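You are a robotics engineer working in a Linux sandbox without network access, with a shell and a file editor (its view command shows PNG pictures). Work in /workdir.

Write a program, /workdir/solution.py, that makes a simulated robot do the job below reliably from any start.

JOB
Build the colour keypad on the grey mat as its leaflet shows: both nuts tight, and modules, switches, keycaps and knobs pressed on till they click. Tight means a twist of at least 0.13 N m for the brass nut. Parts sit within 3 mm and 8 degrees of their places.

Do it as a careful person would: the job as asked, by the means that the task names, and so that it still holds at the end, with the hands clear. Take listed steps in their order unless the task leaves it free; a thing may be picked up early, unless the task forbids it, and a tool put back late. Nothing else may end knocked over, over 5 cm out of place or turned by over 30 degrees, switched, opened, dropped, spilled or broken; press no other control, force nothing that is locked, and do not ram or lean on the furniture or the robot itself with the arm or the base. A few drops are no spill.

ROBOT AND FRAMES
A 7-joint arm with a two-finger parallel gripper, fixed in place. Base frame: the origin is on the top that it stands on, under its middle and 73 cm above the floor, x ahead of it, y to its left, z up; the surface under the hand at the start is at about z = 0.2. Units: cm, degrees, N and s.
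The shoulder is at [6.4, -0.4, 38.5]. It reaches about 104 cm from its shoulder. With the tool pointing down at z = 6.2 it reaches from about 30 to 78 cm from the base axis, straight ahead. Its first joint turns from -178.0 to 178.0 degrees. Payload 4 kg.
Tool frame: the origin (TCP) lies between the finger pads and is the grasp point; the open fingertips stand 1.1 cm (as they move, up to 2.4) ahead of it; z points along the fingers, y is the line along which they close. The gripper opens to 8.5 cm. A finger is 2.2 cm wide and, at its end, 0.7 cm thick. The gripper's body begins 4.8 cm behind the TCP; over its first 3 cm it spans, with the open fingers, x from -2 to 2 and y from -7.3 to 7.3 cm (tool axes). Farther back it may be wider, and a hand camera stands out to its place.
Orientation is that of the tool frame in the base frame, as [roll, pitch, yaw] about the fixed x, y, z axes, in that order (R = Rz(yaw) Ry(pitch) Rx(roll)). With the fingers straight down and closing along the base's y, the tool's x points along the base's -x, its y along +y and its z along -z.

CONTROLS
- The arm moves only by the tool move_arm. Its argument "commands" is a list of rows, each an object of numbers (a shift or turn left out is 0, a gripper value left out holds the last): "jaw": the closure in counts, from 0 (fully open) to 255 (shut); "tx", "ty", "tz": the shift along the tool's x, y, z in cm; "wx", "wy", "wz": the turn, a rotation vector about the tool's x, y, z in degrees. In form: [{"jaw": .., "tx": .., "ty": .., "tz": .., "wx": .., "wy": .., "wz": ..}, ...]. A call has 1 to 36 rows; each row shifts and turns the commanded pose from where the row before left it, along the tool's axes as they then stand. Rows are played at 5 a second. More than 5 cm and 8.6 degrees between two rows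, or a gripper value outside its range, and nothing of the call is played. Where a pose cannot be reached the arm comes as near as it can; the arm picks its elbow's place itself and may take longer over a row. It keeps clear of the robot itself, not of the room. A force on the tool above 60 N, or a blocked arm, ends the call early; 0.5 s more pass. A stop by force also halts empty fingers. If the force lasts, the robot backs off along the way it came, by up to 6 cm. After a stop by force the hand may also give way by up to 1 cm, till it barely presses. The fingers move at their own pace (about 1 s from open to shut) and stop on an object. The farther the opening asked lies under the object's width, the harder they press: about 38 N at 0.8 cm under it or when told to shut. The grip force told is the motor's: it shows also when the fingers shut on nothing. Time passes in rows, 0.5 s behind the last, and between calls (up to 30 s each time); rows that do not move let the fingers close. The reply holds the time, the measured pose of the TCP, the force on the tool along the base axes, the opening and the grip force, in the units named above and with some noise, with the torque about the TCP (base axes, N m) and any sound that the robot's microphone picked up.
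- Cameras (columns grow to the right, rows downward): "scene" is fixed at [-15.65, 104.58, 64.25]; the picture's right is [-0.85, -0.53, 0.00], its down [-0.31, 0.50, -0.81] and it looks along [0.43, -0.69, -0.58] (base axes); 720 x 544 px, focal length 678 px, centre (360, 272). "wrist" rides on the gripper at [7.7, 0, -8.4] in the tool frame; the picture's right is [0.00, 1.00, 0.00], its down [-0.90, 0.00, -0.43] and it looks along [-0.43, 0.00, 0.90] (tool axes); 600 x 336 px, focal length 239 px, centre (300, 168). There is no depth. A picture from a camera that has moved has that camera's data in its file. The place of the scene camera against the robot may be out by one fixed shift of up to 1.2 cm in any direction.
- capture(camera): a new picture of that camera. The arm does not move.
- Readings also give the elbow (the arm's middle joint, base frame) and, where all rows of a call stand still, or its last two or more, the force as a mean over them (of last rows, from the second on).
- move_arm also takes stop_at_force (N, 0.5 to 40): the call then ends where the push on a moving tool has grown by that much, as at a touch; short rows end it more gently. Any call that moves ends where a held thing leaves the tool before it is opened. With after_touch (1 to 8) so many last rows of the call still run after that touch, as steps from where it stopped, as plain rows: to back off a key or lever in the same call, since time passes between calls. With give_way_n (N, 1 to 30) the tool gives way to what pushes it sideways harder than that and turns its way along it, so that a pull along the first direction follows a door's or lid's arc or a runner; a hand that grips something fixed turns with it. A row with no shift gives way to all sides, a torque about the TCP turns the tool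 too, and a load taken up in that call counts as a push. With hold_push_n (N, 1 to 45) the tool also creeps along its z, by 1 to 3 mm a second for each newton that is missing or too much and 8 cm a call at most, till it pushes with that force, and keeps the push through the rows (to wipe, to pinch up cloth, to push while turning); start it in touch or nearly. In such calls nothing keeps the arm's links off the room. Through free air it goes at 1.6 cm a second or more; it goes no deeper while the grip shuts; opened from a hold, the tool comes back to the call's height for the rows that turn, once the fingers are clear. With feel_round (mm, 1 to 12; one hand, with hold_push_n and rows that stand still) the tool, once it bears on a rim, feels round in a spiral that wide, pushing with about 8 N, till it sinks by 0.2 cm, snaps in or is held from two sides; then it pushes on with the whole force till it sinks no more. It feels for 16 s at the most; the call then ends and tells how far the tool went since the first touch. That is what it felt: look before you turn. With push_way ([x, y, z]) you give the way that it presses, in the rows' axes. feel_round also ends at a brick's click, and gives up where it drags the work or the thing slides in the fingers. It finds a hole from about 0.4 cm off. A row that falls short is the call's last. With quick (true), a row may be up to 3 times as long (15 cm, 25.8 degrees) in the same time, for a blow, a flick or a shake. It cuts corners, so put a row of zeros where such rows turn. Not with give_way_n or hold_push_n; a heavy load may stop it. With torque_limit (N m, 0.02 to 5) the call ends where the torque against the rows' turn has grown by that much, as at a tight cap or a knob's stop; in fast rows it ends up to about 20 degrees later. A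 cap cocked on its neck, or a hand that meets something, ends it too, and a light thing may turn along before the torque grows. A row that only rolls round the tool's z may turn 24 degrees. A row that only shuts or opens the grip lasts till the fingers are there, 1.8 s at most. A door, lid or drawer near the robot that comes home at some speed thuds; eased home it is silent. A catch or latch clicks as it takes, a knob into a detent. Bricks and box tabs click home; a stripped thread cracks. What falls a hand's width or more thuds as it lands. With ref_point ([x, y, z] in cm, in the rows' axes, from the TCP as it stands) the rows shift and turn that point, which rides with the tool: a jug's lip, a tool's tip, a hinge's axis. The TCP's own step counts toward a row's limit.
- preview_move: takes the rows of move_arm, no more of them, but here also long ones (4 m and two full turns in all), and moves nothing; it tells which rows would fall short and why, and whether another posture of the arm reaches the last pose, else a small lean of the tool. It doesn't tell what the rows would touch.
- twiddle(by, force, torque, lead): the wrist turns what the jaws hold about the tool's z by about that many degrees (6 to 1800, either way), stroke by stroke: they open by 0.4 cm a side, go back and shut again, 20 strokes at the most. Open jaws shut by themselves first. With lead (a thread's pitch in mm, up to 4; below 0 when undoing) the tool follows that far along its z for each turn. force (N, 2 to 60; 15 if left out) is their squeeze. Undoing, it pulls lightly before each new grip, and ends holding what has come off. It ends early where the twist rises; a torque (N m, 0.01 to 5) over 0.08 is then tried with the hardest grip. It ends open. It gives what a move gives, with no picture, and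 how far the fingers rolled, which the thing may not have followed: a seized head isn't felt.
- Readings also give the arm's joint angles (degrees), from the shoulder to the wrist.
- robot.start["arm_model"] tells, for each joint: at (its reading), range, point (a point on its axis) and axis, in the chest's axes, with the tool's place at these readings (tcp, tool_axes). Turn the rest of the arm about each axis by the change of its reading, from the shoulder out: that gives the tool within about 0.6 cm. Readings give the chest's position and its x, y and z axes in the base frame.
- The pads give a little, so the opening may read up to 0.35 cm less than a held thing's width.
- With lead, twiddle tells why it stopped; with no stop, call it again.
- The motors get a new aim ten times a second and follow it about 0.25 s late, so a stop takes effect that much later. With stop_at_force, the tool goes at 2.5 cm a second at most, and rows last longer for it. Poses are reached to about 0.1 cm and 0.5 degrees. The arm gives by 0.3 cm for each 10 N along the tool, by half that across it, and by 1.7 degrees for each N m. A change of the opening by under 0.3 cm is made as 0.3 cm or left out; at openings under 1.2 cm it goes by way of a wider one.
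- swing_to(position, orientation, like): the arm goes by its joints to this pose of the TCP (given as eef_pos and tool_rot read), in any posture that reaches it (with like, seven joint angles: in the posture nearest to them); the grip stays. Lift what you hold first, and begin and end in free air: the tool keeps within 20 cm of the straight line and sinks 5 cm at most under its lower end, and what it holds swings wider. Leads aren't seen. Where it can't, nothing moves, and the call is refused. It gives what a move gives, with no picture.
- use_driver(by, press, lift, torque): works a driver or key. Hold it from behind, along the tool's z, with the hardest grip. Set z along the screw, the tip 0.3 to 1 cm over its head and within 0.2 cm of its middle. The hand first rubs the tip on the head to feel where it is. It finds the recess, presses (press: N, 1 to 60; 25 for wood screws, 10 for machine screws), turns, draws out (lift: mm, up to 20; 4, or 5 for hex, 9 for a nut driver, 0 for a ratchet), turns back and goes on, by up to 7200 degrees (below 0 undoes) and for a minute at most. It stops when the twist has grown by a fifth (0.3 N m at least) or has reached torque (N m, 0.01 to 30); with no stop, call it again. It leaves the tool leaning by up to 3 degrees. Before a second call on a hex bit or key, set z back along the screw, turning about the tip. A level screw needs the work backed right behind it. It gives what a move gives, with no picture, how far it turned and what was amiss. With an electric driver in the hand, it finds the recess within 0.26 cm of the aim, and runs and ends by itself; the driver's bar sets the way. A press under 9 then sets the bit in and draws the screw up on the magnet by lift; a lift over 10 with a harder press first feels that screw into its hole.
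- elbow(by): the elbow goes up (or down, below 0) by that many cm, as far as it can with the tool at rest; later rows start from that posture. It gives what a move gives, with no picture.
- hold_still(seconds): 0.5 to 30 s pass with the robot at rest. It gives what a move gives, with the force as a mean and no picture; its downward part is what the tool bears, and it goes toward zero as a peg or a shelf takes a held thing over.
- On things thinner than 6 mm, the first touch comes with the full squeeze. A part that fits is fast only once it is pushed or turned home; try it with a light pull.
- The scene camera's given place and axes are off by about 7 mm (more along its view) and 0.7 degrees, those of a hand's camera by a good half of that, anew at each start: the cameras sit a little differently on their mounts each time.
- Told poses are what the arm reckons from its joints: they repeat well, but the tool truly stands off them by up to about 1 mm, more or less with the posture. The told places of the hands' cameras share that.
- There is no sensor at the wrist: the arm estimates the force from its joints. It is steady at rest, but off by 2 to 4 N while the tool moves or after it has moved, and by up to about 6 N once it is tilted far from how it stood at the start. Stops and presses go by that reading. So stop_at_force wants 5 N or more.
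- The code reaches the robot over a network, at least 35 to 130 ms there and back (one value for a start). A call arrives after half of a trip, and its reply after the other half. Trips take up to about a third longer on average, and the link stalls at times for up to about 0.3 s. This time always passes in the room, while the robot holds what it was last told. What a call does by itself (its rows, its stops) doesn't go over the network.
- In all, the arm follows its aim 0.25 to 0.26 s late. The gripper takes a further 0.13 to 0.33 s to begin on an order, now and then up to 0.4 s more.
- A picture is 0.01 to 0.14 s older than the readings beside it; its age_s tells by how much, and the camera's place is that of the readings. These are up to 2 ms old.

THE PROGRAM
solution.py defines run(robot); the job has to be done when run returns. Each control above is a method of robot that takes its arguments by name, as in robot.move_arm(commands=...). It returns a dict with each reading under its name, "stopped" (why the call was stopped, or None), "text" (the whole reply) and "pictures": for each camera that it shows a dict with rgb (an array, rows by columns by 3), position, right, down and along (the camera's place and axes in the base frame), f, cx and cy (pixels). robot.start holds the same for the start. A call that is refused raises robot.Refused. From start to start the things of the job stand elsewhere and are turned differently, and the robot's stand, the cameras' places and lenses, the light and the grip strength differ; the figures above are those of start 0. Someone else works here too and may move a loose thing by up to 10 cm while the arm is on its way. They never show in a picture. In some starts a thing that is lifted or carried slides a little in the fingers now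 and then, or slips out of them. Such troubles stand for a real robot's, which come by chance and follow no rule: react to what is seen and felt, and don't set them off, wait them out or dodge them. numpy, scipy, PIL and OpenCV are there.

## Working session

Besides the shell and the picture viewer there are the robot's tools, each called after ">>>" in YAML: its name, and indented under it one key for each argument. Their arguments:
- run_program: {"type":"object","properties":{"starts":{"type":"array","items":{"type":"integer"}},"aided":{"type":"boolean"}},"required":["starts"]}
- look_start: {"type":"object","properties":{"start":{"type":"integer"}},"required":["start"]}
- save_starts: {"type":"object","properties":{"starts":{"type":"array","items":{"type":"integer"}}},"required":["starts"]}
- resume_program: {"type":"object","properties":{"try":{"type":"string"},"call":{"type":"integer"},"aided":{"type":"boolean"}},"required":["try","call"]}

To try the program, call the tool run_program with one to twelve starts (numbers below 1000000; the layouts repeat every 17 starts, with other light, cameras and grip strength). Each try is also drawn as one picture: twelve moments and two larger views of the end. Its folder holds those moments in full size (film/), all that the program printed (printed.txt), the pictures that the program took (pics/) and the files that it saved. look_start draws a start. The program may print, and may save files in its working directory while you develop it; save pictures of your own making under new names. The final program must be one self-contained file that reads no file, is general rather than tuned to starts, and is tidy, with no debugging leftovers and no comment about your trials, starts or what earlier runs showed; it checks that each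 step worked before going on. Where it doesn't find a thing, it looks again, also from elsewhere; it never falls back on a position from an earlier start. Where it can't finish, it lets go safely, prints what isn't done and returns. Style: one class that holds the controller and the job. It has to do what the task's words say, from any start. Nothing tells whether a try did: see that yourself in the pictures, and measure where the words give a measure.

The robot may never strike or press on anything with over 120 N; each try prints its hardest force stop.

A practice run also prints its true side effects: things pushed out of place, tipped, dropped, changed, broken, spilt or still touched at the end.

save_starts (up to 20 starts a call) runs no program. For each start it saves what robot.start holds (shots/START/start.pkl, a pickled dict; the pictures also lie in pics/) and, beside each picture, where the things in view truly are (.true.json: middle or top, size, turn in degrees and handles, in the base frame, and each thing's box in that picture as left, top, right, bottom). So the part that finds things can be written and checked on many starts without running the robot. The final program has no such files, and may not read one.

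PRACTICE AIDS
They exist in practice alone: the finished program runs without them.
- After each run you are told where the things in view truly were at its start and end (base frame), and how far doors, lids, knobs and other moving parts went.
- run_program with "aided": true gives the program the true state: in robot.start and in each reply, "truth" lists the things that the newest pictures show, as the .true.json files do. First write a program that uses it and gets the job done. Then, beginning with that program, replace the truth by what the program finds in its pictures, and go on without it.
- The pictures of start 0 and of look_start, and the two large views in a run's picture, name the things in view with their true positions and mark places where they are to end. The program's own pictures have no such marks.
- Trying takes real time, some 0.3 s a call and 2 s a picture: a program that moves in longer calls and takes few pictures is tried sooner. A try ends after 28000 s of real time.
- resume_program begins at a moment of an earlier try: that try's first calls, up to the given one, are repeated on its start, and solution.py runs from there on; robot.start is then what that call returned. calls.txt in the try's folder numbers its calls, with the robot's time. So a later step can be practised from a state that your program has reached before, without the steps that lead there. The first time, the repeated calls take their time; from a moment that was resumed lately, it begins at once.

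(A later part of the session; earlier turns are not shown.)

>>> run_program:
  starts: [0,2]
  aided: true

```text
start 0: the program ran to its end; ended at 55 s after 36 calls; force stops 0; side effects: none; picture: runs/006_start0/film.png
truly, at the start (base frame, cm): keypad base middle [22.8, 43.5, 1.9], turned -86.0 degrees; keypad board middle [32.1, 43.0, 2.4], turned -90.0 degrees; switch plate middle [41.4, 43.0, 1.4], turned -90.0 degrees; brass nut middle [33.7, 58.4, 0.9], turned -5.0 degrees; brass nut middle [15.2, 56.5, 0.9], turned -28.0 degrees; radio module middle [32.6, 71.2, 0.8], turned -76.0 degrees; screen module middle [18.3, 68.9, 0.9], turned -59.0 degrees; key switch middle [29.8, 66.0, 1.1], turned -73.0 degrees; key switch middle [23.8, 59.8, 1.1], turned 129.0 degrees; key switch middle [36.3, 63.1, 1.1], turned 24.0 degrees; key switch middle [28.8, 60.0, 1.1], turned 24.0 degrees; key switch middle [43.1, 65.5, 1.1], turned -143.0 degrees; key switch middle [25.7, 64.1, 1.1], turned 80.0 degrees; red keycap middle [40.2, 20.3, 0.8], turned 18.0 degrees; green keycap middle [36.8, 25.2, 0.8], turned -101.0 degrees; blue keycap middle [16.5, 20.0, 0.8], turned -89.0 degrees
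truly, at the end (base frame, cm): keypad base middle [22.8, 43.5, 1.9], turned -86.0 degrees; keypad board middle [32.1, 43.0, 2.4], turned -90.0 degrees; switch plate middle [41.4, 43.0, 1.4], turned -90.0 degrees; brass nut middle [33.7, 58.4, 0.9], turned -5.0 degrees; brass nut middle [15.2, 56.5, 0.9], turned -28.0 degrees; radio module middle [32.6, 71.2, 0.8], turned -76.0 degrees; screen module middle [18.3, 68.9, 0.9], turned -59.0 degrees; key switch middle [29.8, 66.0, 1.1], turned -73.0 degrees; key switch middle [23.8, 59.8, 1.1], turned 129.0 degrees; key switch middle [36.3, 63.1, 1.1], turned 24.0 degrees; key switch middle [28.8, 60.0, 1.1], turned 24.0 degrees; key switch middle [43.1, 65.5, 1.1], turned -143.0 degrees; key switch middle [25.7, 64.1, 1.1], turned 80.0 degrees; red keycap middle [40.2, 20.3, 0.8], turned 18.0 degrees; green keycap middle [36.8, 25.2, 0.8], turned -101.0 degrees; blue keycap middle [16.5, 20.0, 0.8], turned -89.0 degrees

start 2: the program ran to its end; ended at 55 s after 36 calls; force stops 0; side effects: none; picture: runs/006_start2/film.png
truly, at the start (base frame, cm): keypad base middle [35.5, 19.1, 1.8], turned 98.0 degrees; keypad board middle [34.9, -11.8, 1.4], turned -116.0 degrees; switch plate middle [57.9, 5.6, 1.4], turned -135.0 degrees; brass nut middle [36.7, 37.9, 0.7], turned -88.0 degrees; brass nut middle [59.3, 18.5, 0.9], turned 146.0 degrees; radio module middle [57.3, 25.7, 0.9], turned -38.0 degrees; screen module middle [48.4, 28.4, 0.9], turned -84.0 degrees; key switch middle [67.0, 18.7, 1.1], turned 37.0 degrees; key switch middle [49.5, 12.1, 1.1], turned 167.0 degrees; key switch middle [58.7, 34.5, 1.1], turned 67.0 degrees; key switch middle [72.6, 19.1, 1.1], turned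 83.0 degrees; key switch middle [52.0, 22.4, 1.1], turned -74.0 degrees; key switch middle [81.1, 15.6, 0.9], turned 49.0 degrees; red keycap middle [29.7, 5.7, 0.8], turned -38.0 degrees; green keycap middle [42.1, 4.4, 0.8], turned -12.0 degrees; blue keycap middle [19.4, 5.7, 0.7], turned 5.0 degrees
truly, at the end (base frame, cm): keypad base middle [35.5, 19.1, 1.8], turned 98.0 degrees; keypad board middle [34.9, -11.8, 1.4], turned -116.0 degrees; switch plate middle [57.9, 5.6, 1.4], turned -135.0 degrees; brass nut middle [36.7, 37.9, 0.7], turned -88.0 degrees; brass nut middle [59.3, 18.5, 0.9], turned 146.0 degrees; radio module middle [57.3, 25.7, 0.9], turned -38.0 degrees; screen module middle [48.4, 28.4, 0.9], turned -84.0 degrees; key switch middle [67.0, 18.7, 1.1], turned 37.0 degrees; key switch middle [49.5, 12.1, 1.1], turned 167.0 degrees; key switch middle [58.7, 34.5, 1.1], turned 67.0 degrees; key switch middle [72.6, 19.1, 1.1], turned 83.0 degrees; key switch middle [45.2, 21.7, 1.1], turned -103.0 degrees; key switch middle [81.1, 15.6, 0.9], turned 49.0 degrees; red keycap middle [29.7, 5.7, 0.8], turned -38.0 degrees; green keycap middle [42.1, 4.4, 0.8], turned -12.0 degrees; blue keycap middle [19.4, 5.7, 0.7], turned 5.0 degrees
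```

```bash
cd /workdir; for r in $(ls -d runs/* | tail -2); do grep -v capture $r/log.txt | sed 's/F \[.*w 8.52//' | cut -c1-170; done
```

```text
#1 move26  [23.14, 43.21, 32.37] [-179.9, -12.0, 0.0]  0.1   j [86, 23, 14, 95, 7, 59, -76] t6.5 r6
mat 0.22227940109482902 (31.14,42.68,0.20 y-90.1 t0.0) [88.5 86.  82. ]
#3 move11  [8.35, 64.57, 13.34] [-179.9, -12.0, 0.1]  0.0   j [98, 62, 12, 57, 2, 62, -94] t9.8 r10
#5 move8  [8.34, 42.54, 13.35] [-179.8, -12.0, 0.1]  0.1   j [105, 40, 14, 111, 5, 31, -99] t12.0 r13
#7 move7  [9.3, 23.15, 13.51] [168.7, -7.7, 2.0]  0.1   j [99, 32, 10, 136, 7, 24, -95] t14.1 r16
#9 move6  [23.74, 21.81, 13.83] [174.5, -6.2, 0.8]  0.3   j [66, 30, 9, 136, 14, 16, -71] t16.1 r19
#11 move8  [22.34, 42.53, 13.37] [-180.0, -12.0, -0.1]  0.1   j [84, 41, 10, 108, 10, 29, -85] t18.3 r21
#13 move8  [22.42, 64.52, 13.33] [-180.0, -12.0, -0.1]  0.2   j [84, 62, 8, 55, 6, 61, -83] t20.6 r24
#15 move6  [36.41, 64.5, 13.31] [-180.0, -12.0, -0.1]  0.0   j [72, 68, 7, 41, 5, 67, -71] t22.5 r27
#17 move8  [36.32, 42.52, 13.38] [-180.0, -12.0, -0.1]  0.0   j [66, 44, 8, 98, 8, 32, -67] t24.8 r29
#19 move8  [36.29, 20.47, 13.39] [-180.0, -12.0, -0.1]  0.0   j [48, 33, 11, 132, 15, 7, -54] t27.1 r32
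plate 0.8834561068304494 (41.47,43.01,1.20 y-90.0 t0.0)
#21 move10  [38.78, 49.75, 11.17] [179.9, 0.0, -49.5]  0.2   j [62, 57, 12, 72, -12, 52, -98] t30.6 r37
#23 move23  [37.14, 41.44, 9.23] [-180.0, -20.2, 50.4]  0.1   j [55, 46, 2, 114, 31, 0, -34] t35.9 r42
#25 move7  [40.45, 37.4, 11.76] [180.0, 11.9, 50.6]  0.2   j [39, 55, -16, 78, 15, 61, -8] t38.2 r45
#27 move22  [44.94, 37.07, 11.17] [-180.0, 0.1, 150.3]  0.0   j [22, 58, -39, 86, 42, 52, 75] t43.3 r50
cal 4 0.899366898114619 (41.38,42.83,1.11 y-89.9 t0.0) [ 7.63 -0.14 -8.25] [-0.19  0.19 -0.29]
cal 4 0.9178380404773121 (41.37,42.82,1.20 y-89.8 t0.0) [ 7.59 -0.1  -8.34] [-0.07  0.31 -0.42]
#29 move21  [20.94, 62.56, 7.58] [-179.9, 0.0, -0.2]  0.1   j [76, 65, 0, 59, 0, 56, -77] t48.2 r55
#31 move6  [33.0, 62.54, 7.55] [-179.9, 0.0, -0.1]  0.0   j [66, 71, 0, 45, 0, 64, -67] t50.1 r58
#33 move12  [32.8, 22.47, 7.55] [-179.9, 0.1, -0.1]  0.1   j [38, 43, -2, 125, 6, 12, -46] t53.2 r61
#35 move6  [20.88, 22.51, 7.55] [-179.9, 0.0, -0.1]  0.0   j [56, 42, 0, 140, -2, -2, -54] t55.1 r63
#1 move32  [40.51, 18.23, 32.34] [-179.7, -12.1, -45.0] F [1.4, 2.0, -1.5] Tz -0.07 w 8.51 0.2   j [73, 18, 47, 108, -2, 56, -72] t7.6 r7
mat 0.19772470289875094 (48.63,11.88,0.20 y-135.0 t0.0) [94.  94.  95.5]
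#3 move11  [48.01, 43.59, 13.27] [-179.8, -12.1, -44.9] F [1.8, -0.2, -1.0] Tz -0.06 w 8.51 0.1   j [68, 60, 34, 69, -20, 58, -83] t10.8 r11
#5 move8  [32.51, 27.99, 13.33] [-179.9, -12.1, -44.9] F [2.5, 1.0, -0.8] Tz -0.03 w 8.51 0.1   j [80, 41, 34, 118, -20, 29, -80] t13.2 r14
#7 move7  [20.2, 14.26, 13.23] [164.4, -7.1, -42.4] F [1.3, 1.7, -0.8] Tz -0.02 w 8.51 0.0   j [74, 35, 29, 138, -20, 28, -72] t15.2 r17
#9 move6  [29.72, 2.31, 13.96] [172.1, -2.8, -44.0] F [1.0, 2.7, -0.3] Tz 0.02 w 8.51 0.2   j [31, 30, 23, 141, -14, 17, -41] t17.0 r19
#11 move8  [42.41, 18.08, 13.31] [179.9, -12.3, -45.0] F [0.9, 0.2, -0.5] Tz 0.04 w 8.51 0.1   j [57, 40, 31, 118, -18, 25, -62] t19.2 r22
#13 move8  [58.01, 33.64, 13.29] [180.0, -12.0, -45.1] F [-1.1, 0.3, -0.4] Tz 0.03 w 8.51 0.0   j [54, 59, 32, 69, -18, 55, -71] t21.4 r25
#15 move6  [67.95, 23.72, 13.39] [180.0, -12.0, -45.1] F [0.4, 1.2, -0.1] Tz -0.12 w 8.51 0.1   j [39, 63, 31, 60, -19, 58, -60] t23.2 r27
#17 move8  [52.31, 8.2, 13.36] [-179.9, -12.0, -45.1] F [1.7, 1.9, -2.7] Tz -0.05 w 8.51 0.0   j [36, 43, 28, 109, -19, 27, -44] t25.4 r29
#19 move8  [37.59, -7.63, 13.63] [178.2, -8.6, -44.6] F [2.2, 1.4, 0.0] Tz -0.03 w 8.51 0.1   j [5, 31, 17, 136, -15, 9, -22] t27.6 r32
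plate 0.8131284454468345 (57.63,5.54,1.20 y-136.0 t0.0)
#21 move10  [60.85, 12.23, 11.16] [-179.8, 0.1, -93.8] F [3.3, 2.1, 0.5] Tz 0.01 w 8.51 0.1   j [30, 56, 32, 82, -35, 52, -81] t31.0 r37
#23 move24  [53.59, 7.77, 9.27] [179.9, -20.0, 6.3] F [1.3, -2.0, -1.2] Tz 0.04 w 8.51 0.1   j [12, 44, 2, 120, 4, -4, -8] t36.5 r42
#25 move7  [53.07, 2.65, 11.72] [-179.8, 12.0, 6.3] F [0.3, 1.5, 0.6] Tz 0.0 w 8.51 0.1   j [1, 51, -4, 87, 4, 54, 0] t38.8 r45
#27 move20  [55.82, -0.99, 11.14] [179.9, -0.2, 106.3] F [1.4, -0.3, 0.7] Tz -0.05 w 8.51 0.1   j [-19, 52, -29, 95, 34, 43, 80] t43.4 r50
cal 4 0.7965826615456334 (57.85,5.71,1.17 y-135.0 t0.0) [ 7.59 -0.19 -8.14] [-0.31  0.22 -0.44]
cal 4 0.7982601305477486 (57.85,5.71,1.20 y-134.9 t0.0) [ 7.58 -0.17 -8.17] [-0.26  0.26 -0.49]
#29 move21  [55.33, 33.04, 7.74] [-179.9, 0.1, -44.9] F [0.7, -0.9, -1.9] Tz 0.02 w 8.51 0.0   j [40, 60, 13, 74, -16, 48, -68] t48.3 r56
#31 move6  [63.8, 24.56, 7.72] [-179.9, 0.1, -44.9] F [0.4, 0.4, 0.0] Tz 0.02 w 8.51 0.1   j [29, 63, 13, 64, -14, 54, -59] t50.1 r58
#33 move13  [35.48, -3.71, 7.68] [-179.9, 0.1, -44.9] F [3.2, 2.2, -0.7] Tz -0.13 w 8.51 0.1   j [-7, 41, 1, 135, -10, 3, -27] t53.3 r61
#35 move5  [28.63, 4.85, 8.15] [170.8, 7.7, -45.7] F [1.5, -0.8, 0.4] Tz -0.09 w 8.51 0.1   j [14, 42, 5, 136, -17, 15, -38] t54.9 r63
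```

>>> run_program:
  starts: [1,3,4,5,6,7,8,9,10,11,12,14]
  aided: true

```text
start 1: the program crashed; ended at 11 s after 3 calls; force stops 1, the hardest at 88 N; side effects: keypad leaflet is still touched; picture: runs/007_start1/film.png
truly, at the start (base frame, cm): keypad base middle [21.1, -47.0, 1.9], turned -90.0 degrees; keypad board middle [34.7, -52.6, 2.4], turned -87.0 degrees; switch plate middle [41.4, -47.0, 1.4], turned -90.0 degrees; brass nut middle [26.9, -26.0, 0.9], turned -35.0 degrees; brass nut middle [30.5, -32.1, 0.9], turned 99.0 degrees; radio module middle [40.4, -26.0, 0.9], turned 146.0 degrees; screen module middle [34.9, -22.1, 0.9], turned -37.0 degrees; key switch middle [25.5, -31.7, 1.1], turned 2.0 degrees; key switch middle [27.6, -36.8, 1.1], turned -152.0 degrees; key switch middle [35.5, -35.1, 1.1], turned 33.0 degrees; key switch middle [42.3, -19.6, 1.1], turned 126.0 degrees; key switch middle [42.0, -31.3, 1.1], turned 5.0 degrees; key switch middle [14.6, -38.9, 1.0], turned 177.0 degrees; red keycap middle [42.9, -69.8, 0.8], turned 175.0 degrees; green keycap middle [32.4, -68.6, 0.8], turned -147.0 degrees; blue keycap middle [42.9, -63.2, 0.8], turned -59.0 degrees
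truly, at the end (base frame, cm): keypad base middle [21.1, -47.0, 1.9], turned -90.0 degrees; keypad board middle [34.7, -52.6, 2.4], turned -87.0 degrees; switch plate middle [41.4, -47.0, 1.4], turned -90.0 degrees; brass nut middle [26.9, -26.0, 0.9], turned -35.0 degrees; brass nut middle [30.5, -32.1, 0.9], turned 99.0 degrees; radio module middle [40.4, -26.0, 0.9], turned 146.0 degrees; screen module middle [34.9, -22.1, 0.9], turned -37.0 degrees; key switch middle [25.5, -31.7, 1.1], turned 2.0 degrees; key switch middle [27.6, -36.8, 1.1], turned -152.0 degrees; key switch middle [35.5, -35.1, 1.1], turned 33.0 degrees; key switch middle [42.3, -19.6, 1.1], turned 126.0 degrees; key switch middle [42.0, -31.3, 1.1], turned 5.0 degrees; key switch middle [14.6, -38.9, 1.0], turned 177.0 degrees; red keycap middle [42.9, -69.8, 0.8], turned 175.0 degrees; green keycap middle [32.4, -68.6, 0.8], turned -147.0 degrees; blue keycap middle [42.9, -63.2, 0.8], turned -59.0 degrees
Traceback (most recent call last):
  File "solution.py", line 7, in run
    V=b.survey()
  File "/workdir/full.py", line 627, in survey
    views = [self.look_at(carry(self.mat, spot), 23, [heading, heading + 180]) for spot in spots]
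             ~~~~~~~~~~~~^^^^^^^^^^^^^^^^^^^^^^^^^^^^^^^^^^^^^^^^^^^^^^^^^^^^^
  File "/workdir/full.py", line 601, in look_at
    self.travel(pose)
    ~~~~~~~~~~~^^^^^^
  File "/workdir/full.py", line 557, in travel
    raise Trouble(f"the arm was stopped on its way: {self.state['stopped']}")
full.Trouble: the arm was stopped on its way: stopped in row 12: the force on the tool passed its limit at 88 N (the readings are from after the stop); the commanded pose is now the measured one

start 3: the program crashed; ended at 11 s after 3 calls; force stops 1, the hardest at 60 N; side effects: keypad leaflet is still touched; picture: runs/007_start3/film.png
truly, at the start (base frame, cm): keypad base middle [10.0, 44.3, 1.8], turned 24.0 degrees; keypad board middle [27.1, 43.0, 2.4], turned -90.0 degrees; switch plate middle [35.4, 42.3, 1.4], turned -91.0 degrees; brass nut middle [27.4, 59.6, 0.9], turned 82.0 degrees; brass nut middle [34.1, 68.6, 0.9], turned 135.0 degrees; radio module middle [21.7, 61.4, 0.9], turned -2.0 degrees; screen module middle [19.1, 68.2, 0.9], turned -40.0 degrees; key switch middle [12.5, 66.7, 1.1], turned 66.0 degrees; key switch middle [21.7, 55.4, 1.1], turned -173.0 degrees; key switch middle [40.2, 63.9, 1.1], turned 165.0 degrees; key switch middle [9.7, 70.8, 1.0], turned 61.0 degrees; key switch middle [12.2, 57.8, 1.1], turned 139.0 degrees; key switch middle [17.8, 61.3, 1.1], turned 104.0 degrees; red keycap middle [40.7, 15.4, 0.8], turned 150.0 degrees; green keycap middle [14.6, 32.5, 0.8], turned -26.0 degrees; blue keycap middle [21.7, 20.9, 0.8], turned -118.0 degrees
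truly, at the end (base frame, cm): keypad base middle [10.0, 44.3, 1.8], turned 24.0 degrees; keypad board middle [27.1, 43.0, 2.4], turned -90.0 degrees; switch plate middle [35.4, 42.3, 1.4], turned -91.0 degrees; brass nut middle [27.4, 59.6, 0.9], turned 82.0 degrees; brass nut middle [34.1, 68.6, 0.9], turned 135.0 degrees; radio module middle [21.7, 61.4, 0.9], turned -2.0 degrees; screen module middle [19.1, 68.2, 0.9], turned -40.0 degrees; key switch middle [12.5, 66.7, 1.1], turned 66.0 degrees; key switch middle [21.7, 55.4, 1.1], turned -173.0 degrees; key switch middle [40.2, 63.9, 1.1], turned 165.0 degrees; key switch middle [9.7, 70.8, 1.0], turned 61.0 degrees; key switch middle [12.2, 57.8, 1.1], turned 139.0 degrees; key switch middle [17.8, 61.3, 1.1], turned 104.0 degrees; red keycap middle [40.7, 15.4, 0.8], turned 150.0 degrees; green keycap middle [14.6, 32.5, 0.8], turned -26.0 degrees; blue keycap middle [21.7, 20.9, 0.8], turned -118.0 degrees
Traceback (most recent call last):
  File "solution.py", line 7, in run
    V=b.survey()
  File "/workdir/full.py", line 627, in survey
    views = [self.look_at(carry(self.mat, spot), 23, [heading, heading + 180]) for spot in spots]
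             ~~~~~~~~~~~~^^^^^^^^^^^^^^^^^^^^^^^^^^^^^^^^^^^^^^^^^^^^^^^^^^^^^
  File "/workdir/full.py", line 601, in look_at
    self.travel(pose)
    ~~~~~~~~~~~^^^^^^
  File "/workdir/full.py", line 557, in travel
    raise Trouble(f"the arm was stopped on its way: {self.state['stopped']}")
full.Trouble: the arm was stopped on its way: stopped in row 14: the force on the tool passed its limit at 60 N (the readings are from after the stop); the commanded pose is now the measured one

start 4: the program ran to its end; ended at 54 s after 36 calls; force stops 0; side effects: none; picture: runs/007_start4/film.png
truly, at the start (base frame, cm): keypad base middle [45.3, 15.5, 1.9], turned -135.0 degrees; keypad board middle [53.9, 7.6, 2.4], turned -136.0 degrees; switch plate middle [59.7, 1.1, 1.4], turned -135.0 degrees; brass nut middle [62.4, 24.5, 0.9], turned 162.0 degrees; brass nut middle [45.1, 24.5, 0.8], turned 53.0 degrees; radio module middle [62.6, 32.5, 0.9], turned -10.0 degrees; screen module middle [74.8, 18.3, 0.9], turned -40.0 degrees; key switch middle [67.7, 19.5, 1.1], turned 75.0 degrees; key switch middle [59.5, 28.3, 1.1], turned 151.0 degrees; key switch middle [69.7, 24.1, 1.1], turned 129.0 degrees; key switch middle [52.8, 29.3, 1.1], turned 143.0 degrees; key switch middle [72.9, 12.4, 1.1], turned -34.0 degrees; key switch middle [65.5, 16.4, 1.1], turned 115.0 degrees; red keycap middle [36.6, -2.6, 0.8], turned -67.0 degrees; green keycap middle [33.7, 0.3, 0.8], turned -166.0 degrees; blue keycap middle [38.1, -10.4, 0.8], turned -105.0 degrees
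truly, at the end (base frame, cm): keypad base middle [45.3, 15.5, 1.9], turned -135.0 degrees; keypad board middle [53.9, 7.6, 2.4], turned -136.0 degrees; switch plate middle [59.7, 1.1, 1.4], turned -135.0 degrees; brass nut middle [62.4, 24.5, 0.9], turned 162.0 degrees; brass nut middle [45.1, 24.5, 0.8], turned 53.0 degrees; radio module middle [62.6, 32.5, 0.9], turned -10.0 degrees; screen module middle [74.8, 18.3, 0.9], turned -40.0 degrees; key switch middle [67.7, 19.5, 1.1], turned 75.0 degrees; key switch middle [59.5, 28.3, 1.1], turned 151.0 degrees; key switch middle [69.7, 24.1, 1.1], turned 129.0 degrees; key switch middle [52.8, 29.3, 1.1], turned 143.0 degrees; key switch middle [72.9, 12.4, 1.1], turned -34.0 degrees; key switch middle [65.5, 16.4, 1.1], turned 115.0 degrees; red keycap middle [36.6, -2.6, 0.8], turned -67.0 degrees; green keycap middle [33.7, 0.3, 0.8], turned -166.0 degrees; blue keycap middle [38.1, -10.4, 0.8], turned -105.0 degrees

start 5: the program crashed; ended at 9 s after 3 calls; force stops 1, the hardest at 60 N; side effects: keypad leaflet is still touched; picture: runs/007_start5/film.png
truly, at the start (base frame, cm): keypad base middle [37.4, -22.8, 1.9], turned -175.0 degrees; keypad board middle [38.0, -32.1, 2.4], turned 180.0 degrees; switch plate middle [38.1, -41.9, 1.4], turned 178.0 degrees; brass nut middle [52.8, -28.7, 0.9], turned 97.0 degrees; brass nut middle [59.3, -40.8, 0.9], turned -60.0 degrees; radio module middle [53.9, -14.1, 0.8], turned -107.0 degrees; screen module middle [59.1, -21.2, 0.9], turned -24.0 degrees; key switch middle [59.1, -16.5, 1.1], turned 47.0 degrees; key switch middle [54.2, -33.9, 1.1], turned 90.0 degrees; key switch middle [65.2, -28.5, 1.1], turned -95.0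 degrees; key switch middle [44.7, -15.5, 1.1], turned -89.0 degrees; key switch middle [61.9, -26.3, 1.1], turned 9.0 degrees; key switch middle [59.4, -32.7, 1.1], turned -12.0 degrees; red keycap middle [19.4, -37.8, 0.8], turned -81.0 degrees; green keycap middle [14.9, -44.2, 0.8], turned -11.0 degrees; blue keycap middle [17.8, -21.1, 0.8], turned -126.0 degrees
truly, at the end (base frame, cm): keypad base middle [37.4, -22.8, 1.9], turned -175.0 degrees; keypad board middle [38.0, -32.1, 2.4], turned 180.0 degrees; switch plate middle [38.1, -41.9, 1.4], turned 178.0 degrees; brass nut middle [52.8, -28.7, 0.9], turned 97.0 degrees; brass nut middle [59.3, -40.8, 0.9], turned -60.0 degrees; radio module middle [53.9, -14.1, 0.8], turned -107.0 degrees; screen module middle [59.1, -21.2, 0.9], turned -24.0 degrees; key switch middle [59.1, -16.5, 1.1], turned 47.0 degrees; key switch middle [54.2, -33.9, 1.1], turned 90.0 degrees; key switch middle [65.2, -28.5, 1.1], turned -95.0 degrees; key switch middle [44.7, -15.5, 1.1], turned -89.0 degrees; key switch middle [61.9, -26.3, 1.1], turned 9.0 degrees; key switch middle [59.4, -32.7, 1.1], turned -12.0 degrees; red keycap middle [19.4, -37.8, 0.8], turned -81.0 degrees; green keycap middle [14.9, -44.2, 0.8], turned -11.0 degrees; blue keycap middle [17.8, -21.1, 0.8], turned -126.0 degrees
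Traceback (most recent call last):
  File "solution.py", line 7, in run
    V=b.survey()
  File "/workdir/full.py", line 627, in survey
    views = [self.look_at(carry(self.mat, spot), 23, [heading, heading + 180]) for spot in spots]
             ~~~~~~~~~~~~^^^^^^^^^^^^^^^^^^^^^^^^^^^^^^^^^^^^^^^^^^^^^^^^^^^^^
  File "/workdir/full.py", line 601, in look_at
    self.travel(pose)
    ~~~~~~~~~~~^^^^^^
  File "/workdir/full.py", line 557, in travel
    raise Trouble(f"the arm was stopped on its way: {self.state['stopped']}")
full.Trouble: the arm was stopped on its way: stopped in row 14: the force on the tool passed its limit at 60 N (the readings are from after the stop); the commanded pose is now the measured one

start 6: the program ran to its end; ended at 54 s after 36 calls; force stops 0; side effects: none; picture: runs/007_start6/film.png
truly, at the start (base frame, cm): keypad base middle [45.5, 19.0, 1.9], turned 19.0 degrees; keypad board middle [56.0, 9.8, 2.4], turned -133.0 degrees; switch plate middle [59.7, 1.1, 1.4], turned -135.0 degrees; brass nut middle [71.5, 29.1, 0.8], turned -10.0 degrees; brass nut middle [61.3, 30.8, 0.9], turned -161.0 degrees; radio module middle [64.5, 24.7, 0.9], turned -171.0 degrees; screen module middle [60.3, 36.1, 0.9], turned 151.0 degrees; key switch middle [58.4, 28.0, 1.1], turned 42.0 degrees; key switch middle [55.3, 31.8, 1.1], turned 23.0 degrees; key switch middle [68.4, 13.0, 1.1], turned -150.0 degrees; key switch middle [80.3, 17.4, 1.1], turned 28.0 degrees; key switch middle [77.2, 19.4, 1.1], turned -122.0 degrees; key switch middle [75.6, 14.0, 1.1], turned 41.0 degrees; red keycap middle [34.3, -2.7, 0.8], turned -30.0 degrees; green keycap middle [45.1, -4.1, 0.8], turned 19.0 degrees; blue keycap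 middle [30.5, -4.8, 0.8], turned 170.0 degrees
truly, at the end (base frame, cm): keypad base middle [45.5, 19.0, 1.9], turned 19.0 degrees; keypad board middle [56.0, 9.8, 2.4], turned -133.0 degrees; switch plate middle [59.7, 1.1, 1.4], turned -135.0 degrees; brass nut middle [71.5, 29.1, 0.8], turned -10.0 degrees; brass nut middle [61.3, 30.8, 0.9], turned -161.0 degrees; radio module middle [64.5, 24.7, 0.9], turned -171.0 degrees; screen module middle [60.3, 36.1, 0.9], turned 151.0 degrees; key switch middle [60.7, 26.0, 1.1], turned 37.0 degrees; key switch middle [55.3, 31.8, 1.1], turned 23.0 degrees; key switch middle [68.4, 13.0, 1.1], turned -150.0 degrees; key switch middle [80.3, 17.4, 1.1], turned 28.0 degrees; key switch middle [77.2, 19.4, 1.1], turned -122.0 degrees; key switch middle [75.6, 14.0, 1.1], turned 41.0 degrees; red keycap middle [34.3, -2.7, 0.8], turned -30.0 degrees; green keycap middle [45.1, -4.1, 0.8], turned 19.0 degrees; blue keycap middle [30.5, -4.8, 0.8], turned 170.0 degrees

start 7: the program ran to its end; ended at 56 s after 36 calls; force stops 0; side effects: none; picture: runs/007_start7/film.png
truly, at the start (base frame, cm): keypad base middle [20.7, 42.2, 1.9], turned -91.0 degrees; keypad board middle [32.8, 38.7, 2.4], turned -90.0 degrees; switch plate middle [41.4, 43.0, 1.4], turned -90.0 degrees; brass nut middle [24.8, 61.4, 0.9], turned 119.0 degrees; brass nut middle [40.6, 59.9, 0.9], turned 165.0 degrees; radio module middle [20.2, 70.9, 0.8], turned 116.0 degrees; screen module middle [15.6, 62.5, 0.9], turned -32.0 degrees; key switch middle [30.8, 57.3, 1.1], turned -173.0 degrees; key switch middle [36.0, 66.0, 1.1], turned -170.0 degrees; key switch middle [35.2, 70.4, 1.1], turned 147.0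 degrees; key switch middle [27.1, 56.2, 1.1], turned 95.0 degrees; key switch middle [34.1, 62.1, 1.1], turned -8.0 degrees; key switch middle [29.4, 63.0, 1.1], turned -171.0 degrees; red keycap middle [39.0, 25.7, 0.8], turned -33.0 degrees; green keycap middle [39.3, 21.2, 0.8], turned -109.0 degrees; blue keycap middle [21.4, 25.8, 0.8], turned 179.0 degrees
truly, at the end (base frame, cm): keypad base middle [20.7, 42.2, 1.9], turned -91.0 degrees; keypad board middle [32.8, 38.7, 2.4], turned -90.0 degrees; switch plate middle [41.4, 43.0, 1.4], turned -90.0 degrees; brass nut middle [24.8, 61.4, 0.9], turned 119.0 degrees; brass nut middle [40.6, 59.9, 0.9], turned 165.0 degrees; radio module middle [20.2, 70.9, 0.8], turned 116.0 degrees; screen module middle [15.6, 62.5, 0.9], turned -32.0 degrees; key switch middle [30.8, 57.3, 1.1], turned -173.0 degrees; key switch middle [36.0, 66.0, 1.1], turned -170.0 degrees; key switch middle [35.2, 70.4, 1.1], turned 147.0 degrees; key switch middle [27.1, 56.2, 1.1], turned 95.0 degrees; key switch middle [34.1, 62.1, 1.1], turned -8.0 degrees; key switch middle [29.4, 63.0, 1.1], turned -171.0 degrees; red keycap middle [39.0, 25.7, 0.8], turned -33.0 degrees; green keycap middle [39.3, 21.2, 0.8], turned -109.0 degrees; blue keycap middle [21.4, 25.8, 0.8], turned 179.0 degrees

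start 8: the program ran to its end; ended at 52 s after 36 calls; force stops 0; side effects: none; picture: runs/007_start8/film.png
truly, at the start (base frame, cm): keypad base middle [17.4, -42.2, 1.9], turned 132.0 degrees; keypad board middle [11.1, -49.9, 2.4], turned 137.0 degrees; switch plate middle [7.3, -58.9, 1.4], turned 137.0 degrees; brass nut middle [23.0, -62.4, 0.9], turned 137.0 degrees; brass nut middle [36.2, -53.6, 0.9], turned -14.0 degrees; radio module middle [32.3, -64.3, 0.9], turned 79.0 degrees; screen module middle [26.9, -55.4, 0.9], turned 146.0 degrees; key switch middle [18.4, -72.8, 1.1], turned -156.0 degrees; key switch middle [18.0, -68.5, 1.1], turned 41.0 degrees; key switch middle [29.4, -60.6, 1.1], turned -93.0 degrees; key switch middle [24.6, -66.8, 1.1], turned 13.0 degrees; key switch middle [29.1, -68.5, 1.1], turned 169.0 degrees; key switch middle [24.9, -74.2, 1.1], turned 83.0 degrees; red keycap middle [-4.1, -23.9, 0.6], turned 120.0 degrees; green keycap middle [-8.5, -40.6, 0.8], turned 63.0 degrees; blue keycap middle [1.2, -38.9, 0.8], turned -41.0 degrees
truly, at the end (base frame, cm): keypad base middle [17.4, -42.2, 1.9], turned 132.0 degrees; keypad board middle [11.1, -49.9, 2.4], turned 137.0 degrees; switch plate middle [7.3, -58.9, 1.4], turned 137.0 degrees; brass nut middle [23.0, -62.4, 0.9], turned 137.0 degrees; brass nut middle [36.2, -53.6, 0.9], turned -14.0 degrees; radio module middle [32.3, -64.3, 0.9], turned 79.0 degrees; screen module middle [26.9, -55.4, 0.9], turned 146.0 degrees; key switch middle [18.4, -72.8, 1.1], turned -156.0 degrees; key switch middle [18.0, -68.5, 1.1], turned 41.0 degrees; key switch middle [29.4, -60.6, 1.1], turned -93.0 degrees; key switch middle [24.6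, -66.8, 1.1], turned 13.0 degrees; key switch middle [29.1, -68.5, 1.1], turned 169.0 degrees; key switch middle [24.9, -74.2, 1.1], turned 83.0 degrees; red keycap middle [-4.1, -23.9, 0.6], turned 120.0 degrees; green keycap middle [-8.5, -40.6, 0.8], turned 63.0 degrees; blue keycap middle [1.2, -38.9, 0.8], turned -41.0 degrees

start 9: the program ran to its end; ended at 56 s after 36 calls; force stops 0; side effects: none; picture: runs/007_start9/film.png
truly, at the start (base frame, cm): keypad base middle [23.1, 41.8, 1.9], turned -88.0 degrees; keypad board middle [33.7, 45.1, 2.4], turned -89.0 degrees; switch plate middle [41.4, 43.0, 1.4], turned -90.0 degrees; brass nut middle [38.5, 68.3, 0.9], turned -30.0 degrees; brass nut middle [21.2, 59.2, 0.9], turned -96.0 degrees; radio module middle [21.4, 64.7, 0.9], turned 85.0 degrees; screen module middle [33.6, 65.5, 0.9], turned -30.0 degrees; key switch middle [25.9, 59.2, 1.1], turned -45.0 degrees; key switch middle [45.0, 69.2, 1.1], turned -173.0 degrees; key switch middle [38.4, 61.2, 1.1], turned 135.0 degrees; key switch middle [14.8, 46.5, 1.0], turned 178.0 degrees; key switch middle [44.5, 62.6, 1.1], turned -127.0 degrees; key switch middle [25.9, 66.0, 1.1], turned -110.0 degrees; red keycap middle [41.9, 22.7, 0.8], turned -37.0 degrees; green keycap middle [28.1, 25.2, 0.8], turned 54.0 degrees; blue keycap middle [14.9, 37.6, 0.8], turned -158.0 degrees
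truly, at the end (base frame, cm): keypad base middle [23.1, 41.8, 1.9], turned -88.0 degrees; keypad board middle [33.7, 45.1, 2.4], turned -89.0 degrees; switch plate middle [41.4, 43.0, 1.4], turned -90.0 degrees; brass nut middle [38.5, 68.3, 0.9], turned -30.0 degrees; brass nut middle [21.2, 59.2, 0.9], turned -96.0 degrees; radio module middle [21.4, 64.7, 0.9], turned 85.0 degrees; screen module middle [33.6, 65.5, 0.9], turned -30.0 degrees; key switch middle [25.9, 59.2, 1.1], turned -45.0 degrees; key switch middle [45.0, 69.2, 1.1], turned -173.0 degrees; key switch middle [38.4, 61.2, 1.1], turned 135.0 degrees; key switch middle [14.8, 46.5, 1.0], turned 178.0 degrees; key switch middle [44.5, 62.6, 1.1], turned -127.0 degrees; key switch middle [25.9, 66.0, 1.1], turned -110.0 degrees; red keycap middle [41.9, 22.7, 0.8], turned -37.0 degrees; green keycap middle [28.1, 25.2, 0.8], turned 54.0 degrees; blue keycap middle [14.9, 37.6, 0.8], turned -158.0 degrees

start 10: the program crashed; ended at 15 s after 5 calls; force stops 0; side effects: none; picture: runs/007_start10/film.png
truly, at the start (base frame, cm): keypad base middle [21.1, 43.0, 1.9], turned -90.0 degrees; keypad board middle [39.3, 18.1, 1.4], turned 102.0 degrees; switch plate middle [41.4, 43.0, 1.4], turned -90.0 degrees; brass nut middle [32.5, 44.7, 0.9], turned 122.0 degrees; brass nut middle [14.8, 65.6, 0.8], turned 50.0 degrees; radio module middle [20.2, 61.6, 0.9], turned 24.0 degrees; screen module middle [25.1, 61.4, 0.9], turned -26.0 degrees; key switch middle [35.4, 64.0, 1.1], turned 174.0 degrees; key switch middle [32.8, 59.4, 1.1], turned 64.0 degrees; key switch middle [21.5, 66.6, 1.1], turned 111.0 degrees; key switch middle [28.2, 68.2, 1.1], turned -37.0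 degrees; key switch middle [38.3, 68.1, 1.1], turned -11.0 degrees; key switch middle [37.3, 57.7, 1.1], turned 79.0 degrees; red keycap middle [19.9, 16.8, 0.8], turned -136.0 degrees; green keycap middle [27.0, 47.6, 0.8], turned 93.0 degrees; blue keycap middle [33.1, 54.3, 0.8], turned 113.0 degrees
truly, at the end (base frame, cm): keypad base middle [21.1, 43.0, 1.9], turned -90.0 degrees; keypad board middle [39.3, 18.1, 1.4], turned 102.0 degrees; switch plate middle [41.4, 43.0, 1.4], turned -90.0 degrees; brass nut middle [32.5, 44.7, 0.9], turned 122.0 degrees; brass nut middle [14.8, 65.6, 0.8], turned 50.0 degrees; radio module middle [20.2, 61.6, 0.9], turned 24.0 degrees; screen module middle [25.1, 61.4, 0.9], turned -26.0 degrees; key switch middle [35.4, 64.0, 1.1], turned 174.0 degrees; key switch middle [32.8, 59.4, 1.1], turned 64.0 degrees; key switch middle [21.5, 66.6, 1.1], turned 111.0 degrees; key switch middle [28.2, 68.2, 1.1], turned -37.0 degrees; key switch middle [38.3, 68.1, 1.1], turned -11.0 degrees; key switch middle [37.3, 57.7, 1.1], turned 79.0 degrees; red keycap middle [19.9, 16.8, 0.8], turned -136.0 degrees; green keycap middle [27.0, 47.6, 0.8], turned 93.0 degrees; blue keycap middle [33.1, 54.3, 0.8], turned 113.0 degrees
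Traceback (most recent call last):
  File "solution.py", line 7, in run
    V=b.survey()
  File "/workdir/full.py", line 627, in survey
    views = [self.look_at(carry(self.mat, spot), 23, [heading, heading + 180]) for spot in spots]
             ~~~~~~~~~~~~^^^^^^^^^^^^^^^^^^^^^^^^^^^^^^^^^^^^^^^^^^^^^^^^^^^^^
  File "/workdir/full.py", line 601, in look_at
    self.travel(pose)
    ~~~~~~~~~~~^^^^^^
  File "/workdir/full.py", line 557, in travel
    raise Trouble(f"the arm was stopped on its way: {self.state['stopped']}")
full.Trouble: the arm was stopped on its way: stopped in row 6: the arm was blocked (hand on something outside); the commanded pose is now the measured one

start 11: the program ran to its end; ended at 50 s after 32 calls; force stops 0; side effects: none; picture: runs/007_start11/film.png
truly, at the start (base frame, cm): keypad base middle [33.6, -14.8, 1.8], turned 39.0 degrees; keypad board middle [33.0, -32.1, 2.4], turned 180.0 degrees; switch plate middle [33.0, -41.4, 1.4], turned 180.0 degrees; brass nut middle [50.3, -14.7, 0.8], turned 51.0 degrees; brass nut middle [54.1, -35.6, 0.9], turned -7.0 degrees; radio module middle [57.8, -14.9, 0.9], turned -56.0 degrees; screen module middle [59.0, -33.0, 0.9], turned 59.0 degrees; key switch middle [52.3, -40.3, 1.1], turned -42.0 degrees; key switch middle [54.1, -31.7, 1.1], turned 42.0 degrees; key switch middle [47.3, -41.6, 1.1], turned 102.0 degrees; key switch middle [18.3, -33.8, 1.1], turned 14.0 degrees; key switch middle [50.0, -34.4, 1.1], turned -170.0 degrees; key switch middle [48.8, -24.2, 1.1], turned 114.0 degrees; red keycap middle [6.5, -26.9, 0.8], turned 162.0 degrees; green keycap middle [9.2, -22.1, 0.8], turned -31.0 degrees; blue keycap middle [9.2, -44.9, 0.8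], turned 175.0 degrees
truly, at the end (base frame, cm): keypad base middle [33.6, -14.8, 1.8], turned 39.0 degrees; keypad board middle [33.0, -32.1, 2.4], turned 180.0 degrees; switch plate middle [33.0, -41.4, 1.4], turned 180.0 degrees; brass nut middle [50.3, -14.7, 0.8], turned 51.0 degrees; brass nut middle [54.1, -35.6, 0.9], turned -7.0 degrees; radio module middle [57.8, -14.9, 0.9], turned -56.0 degrees; screen module middle [59.0, -33.0, 0.9], turned 59.0 degrees; key switch middle [52.3, -40.3, 1.1], turned -42.0 degrees; key switch middle [54.1, -31.7, 1.1], turned 42.0 degrees; key switch middle [47.3, -41.6, 1.1], turned 102.0 degrees; key switch middle [18.3, -33.8, 1.1], turned 14.0 degrees; key switch middle [50.0, -34.4, 1.1], turned -170.0 degrees; key switch middle [48.8, -24.2, 1.1], turned 114.0 degrees; blue keycap middle [9.2, -44.9, 0.8], turned 175.0 degrees; yellow keycap middle [14.6, -43.1, 0.8], turned 91.0 degrees; white keycap middle [10.8, -35.2, 0.8], turned 120.0 degrees

start 12: the program crashed; ended at 15 s after 5 calls; force stops 0; side effects: none; picture: runs/007_start12/film.png
truly, at the start (base frame, cm): keypad base middle [21.5, 37.1, 1.9], turned -92.0 degrees; keypad board middle [30.6, 39.3, 2.4], turned 89.0 degrees; switch plate middle [41.4, 38.0, 1.4], turned -90.0 degrees; brass nut middle [26.0, 59.4, 0.9], turned -117.0 degrees; brass nut middle [14.6, 40.8, 0.8], turned 4.0 degrees; radio module middle [21.7, 55.0, 0.9], turned 3.0 degrees; screen module middle [31.8, 59.9, 0.9], turned -96.0 degrees; key switch middle [41.5, 58.3, 1.1], turned 20.0 degrees; key switch middle [31.5, 54.8, 1.1], turned 60.0 degrees; key switch middle [43.5, 62.0, 1.1], turned -1.0 degrees; key switch middle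 [18.3, 54.1, 1.1], turned -97.0 degrees; key switch middle [18.1, 64.0, 1.1], turned 72.0 degrees; key switch middle [39.1, 62.6, 1.1], turned 135.0 degrees; red keycap middle [29.4, 15.5, 0.8], turned 111.0 degrees; green keycap middle [15.5, 11.3, 0.8], turned 49.0 degrees; blue keycap middle [42.2, 15.6, 0.8], turned -51.0 degrees
truly, at the end (base frame, cm): keypad base middle [21.5, 37.1, 1.9], turned -92.0 degrees; keypad board middle [30.6, 39.3, 2.4], turned 89.0 degrees; switch plate middle [41.4, 38.0, 1.4], turned -90.0 degrees; brass nut middle [26.0, 59.4, 0.9], turned -117.0 degrees; brass nut middle [14.6, 40.8, 0.8], turned 4.0 degrees; radio module middle [21.7, 55.0, 0.9], turned 3.0 degrees; screen module middle [31.8, 59.9, 0.9], turned -96.0 degrees; key switch middle [41.5, 58.3, 1.1], turned 20.0 degrees; key switch middle [31.5, 54.8, 1.1], turned 60.0 degrees; key switch middle [43.5, 62.0, 1.1], turned -1.0 degrees; key switch middle [18.3, 54.1, 1.1], turned -97.0 degrees; key switch middle [18.1, 64.0, 1.1], turned 72.0 degrees; key switch middle [39.1, 62.6, 1.1], turned 135.0 degrees; red keycap middle [29.4, 15.5, 0.8], turned 111.0 degrees; green keycap middle [15.5, 11.3, 0.8], turned 49.0 degrees; blue keycap middle [42.2, 15.6, 0.8], turned -51.0 degrees
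Traceback (most recent call last):
  File "solution.py", line 7, in run
    V=b.survey()
  File "/workdir/full.py", line 627, in survey
    views = [self.look_at(carry(self.mat, spot), 23, [heading, heading + 180]) for spot in spots]
             ~~~~~~~~~~~~^^^^^^^^^^^^^^^^^^^^^^^^^^^^^^^^^^^^^^^^^^^^^^^^^^^^^
  File "/workdir/full.py", line 601, in look_at
    self.travel(pose)
    ~~~~~~~~~~~^^^^^^
  File "/workdir/full.py", line 557, in travel
    raise Trouble(f"the arm was stopped on its way: {self.state['stopped']}")
full.Trouble: the arm was stopped on its way: stopped in row 7: the arm was blocked (hand on something outside); the commanded pose is now the measured one

start 14: the program crashed; ended at 15 s after 5 calls; force stops 0; side effects: none; picture: runs/007_start14/film.png
truly, at the start (base frame, cm): keypad base middle [14.7, 36.0, 1.8], turned 174.0 degrees; keypad board middle [32.1, 38.0, 2.4], turned -90.0 degrees; switch plate middle [40.0, 38.1, 1.4], turned -92.0 degrees; brass nut middle [29.8, 52.7, 0.9], turned -118.0 degrees; brass nut middle [23.1, 56.4, 0.9], turned -114.0 degrees; radio module middle [19.0, 51.0, 0.9], turned -166.0 degrees; screen module middle [29.8, 60.2, 0.9], turned 78.0 degrees; key switch middle [26.7, 48.2, 1.1], turned -74.0 degrees; key switch middle [23.9, 52.4, 1.1], turned 18.0 degrees; key switch middle [36.4, 53.1, 1.1], turned -147.0 degrees; key switch middle [20.8, 61.8, 1.1], turned -112.0 degrees; key switch middle [17.4, 55.8, 1.1], turned 75.0 degrees; key switch middle [29.0, 64.8, 1.1], turned 53.0 degrees; red keycap middle [36.3, 18.0, 0.8], turned -48.0 degrees; green keycap middle [19.2, 19.7, 0.8], turned 158.0 degrees; blue keycap middle [38.0, 22.8, 0.8], turned -1.0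 degrees
truly, at the end (base frame, cm): keypad base middle [14.7, 36.0, 1.8], turned 174.0 degrees; keypad board middle [32.1, 38.0, 2.4], turned -90.0 degrees; switch plate middle [40.0, 38.1, 1.4], turned -92.0 degrees; brass nut middle [29.8, 52.7, 0.9], turned -118.0 degrees; brass nut middle [23.1, 56.4, 0.9], turned -114.0 degrees; radio module middle [19.0, 51.0, 0.9], turned -166.0 degrees; screen module middle [29.8, 60.2, 0.9], turned 78.0 degrees; key switch middle [26.7, 48.2, 1.1], turned -74.0 degrees; key switch middle [23.9, 52.4, 1.1], turned 18.0 degrees; key switch middle [36.4, 53.1, 1.1], turned -147.0 degrees; key switch middle [20.8, 61.8, 1.1], turned -112.0 degrees; key switch middle [17.4, 55.8, 1.1], turned 75.0 degrees; key switch middle [29.0, 64.8, 1.1], turned 53.0 degrees; red keycap middle [36.3, 18.0, 0.8], turned -48.0 degrees; green keycap middle [19.2, 19.7, 0.8], turned 158.0 degrees; blue keycap middle [38.0, 22.8, 0.8], turned -1.0 degrees
Traceback (most recent call last):
  File "solution.py", line 7, in run
    V=b.survey()
  File "/workdir/full.py", line 627, in survey
    views = [self.look_at(carry(self.mat, spot), 23, [heading, heading + 180]) for spot in spots]
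             ~~~~~~~~~~~~^^^^^^^^^^^^^^^^^^^^^^^^^^^^^^^^^^^^^^^^^^^^^^^^^^^^^
  File "/workdir/full.py", line 601, in look_at
    self.travel(pose)
    ~~~~~~~~~~~^^^^^^
  File "/workdir/full.py", line 557, in travel
    raise Trouble(f"the arm was stopped on its way: {self.state['stopped']}")
full.Trouble: the arm was stopped on its way: stopped in row 7: the arm was blocked (hand on something outside); the commanded pose is now the measured one
```

```bash
cd /workdir; for r in runs/007*; do echo $r $(grep -E '^(mat|plate|cal)' $r/log.txt | sed -E 's/([0-9]\.[0-9]{2})[0-9]+/\1/g' | cut -c1-100 | sed -n '1,2p;3s/\[.*//p;4p') $(tail -2 $r/log.txt | grep -o 't[0-9.]* r[0-9]*'); done
```

```text
runs/007_start1 mat 0.13 (42.98,-57.68,0.20 y-180.0 t0.0) [83. 82. 80.] t11.1 r9
runs/007_start10 mat 0.16 (74.00,10.80,0.20 y1.0 t0.0) [121. 113. 99.] t15.0 r11
runs/007_start11 mat 0.13 (76.54,4.32,0.20 y-1.1 t0.0) [73.5 72.5 74.5] plate 0.19 (50.20,8.65,1.20 y0.0 t0.0) cal 4 0.18 (50.16,8.60,1.88 y0.4 t0.0) cal 4 0.18 (50.10,8.60,1.20 y0.3 t0.0) [ 7.41 0.19 -8.6 ] [-0.1 0.33 -0.12] t50.0 r39
runs/007_start12 mat 0.16 (74.13,5.60,0.20 y0.0 t0.0) [153. 147.5 134. ] t14.8 r15
runs/007_start14 mat 0.18 (73.87,5.60,0.20 y2.0 t0.0) [141. 139. 141.] t14.7 r14
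runs/007_start3 mat 0.11 (68.53,6.27,0.20 y-173.0 t0.0) [140. 138. 131.] t11.3 r10
runs/007_start4 mat 0.31 (51.33,8.27,0.20 y-135.2 t0.0) [82. 85. 85.] plate 0.78 (59.00,0.93,1.20 y-134.0 t0.0) cal 4 0.80 (59.50,1.04,1.12 y-135.3 t0.0) cal 4 0.79 (59.50,1.04,1.20 y-135.1 t0.0) [ 7.73 -0.12 -8.08] [0.14 0.8 0.15] t54.3 r42
runs/007_start5 mat 0.15 (3.73,-74.80,0.20 y93.0 t0.0) [132. 128. 126.] t8.9 r8
runs/007_start6 mat 0.15 (52.51,8.33,0.20 y-135.1 t0.0) [75.5 72.5 67. ] plate 0.85 (60.18,1.67,1.20 y-134.0 t0.0) cal 4 0.95 (59.80,1.28,1.12 y-135.0 t0.0) cal 4 0.94 (59.80,1.28,1.20 y-134.9 t0.0) [ 7.67 0.67 -8.69] [ 0.21 -0.27 -0.28] t54.3 r42
runs/007_start7 mat 0.21 (31.08,43.31,0.20 y-90.3 t0.0) [84.5 86. 86.5] plate 0.82 (41.41,42.98,1.20 y-90.0 t0.0) cal 4 0.77 (41.35,42.92,1.05 y-89.9 t0.0) cal 4 0.77 (41.35,42.91,1.20 y-89.6 t0.0) [ 7.47 -0.18 -8.01] [-0. 0.34 -0.75] t55.8 r52
runs/007_start8 mat 0.12 (11.91,-49.17,0.20 y135.0 t0.0) [82. 81.5 80.5] plate 0.87 (6.91,-58.83,1.20 y138.0 t0.0) cal 4 0.85 (7.22,-59.07,1.08 y137.4 t0.0) cal 4 0.84 (7.22,-59.07,1.20 y137.6 t0.0) [ 7.39 -0.41 -8.23] [ 0.1 0.28 -0.19] t51.8 r42
runs/007_start9 mat 0.18 (30.92,42.29,0.20 y-90.6 t0.0) [76. 76.5 75. ] plate 0.67 (40.92,43.29,1.20 y-90.0 t0.0) cal 4 0.86 (41.28,42.92,1.16 y-90.2 t0.0) cal 4 0.85 (41.28,42.92,1.20 y-90.1 t0.0) [ 8.1 0.09 -8.91] [-0.14 0.19 -0.58] t55.6 r44
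```

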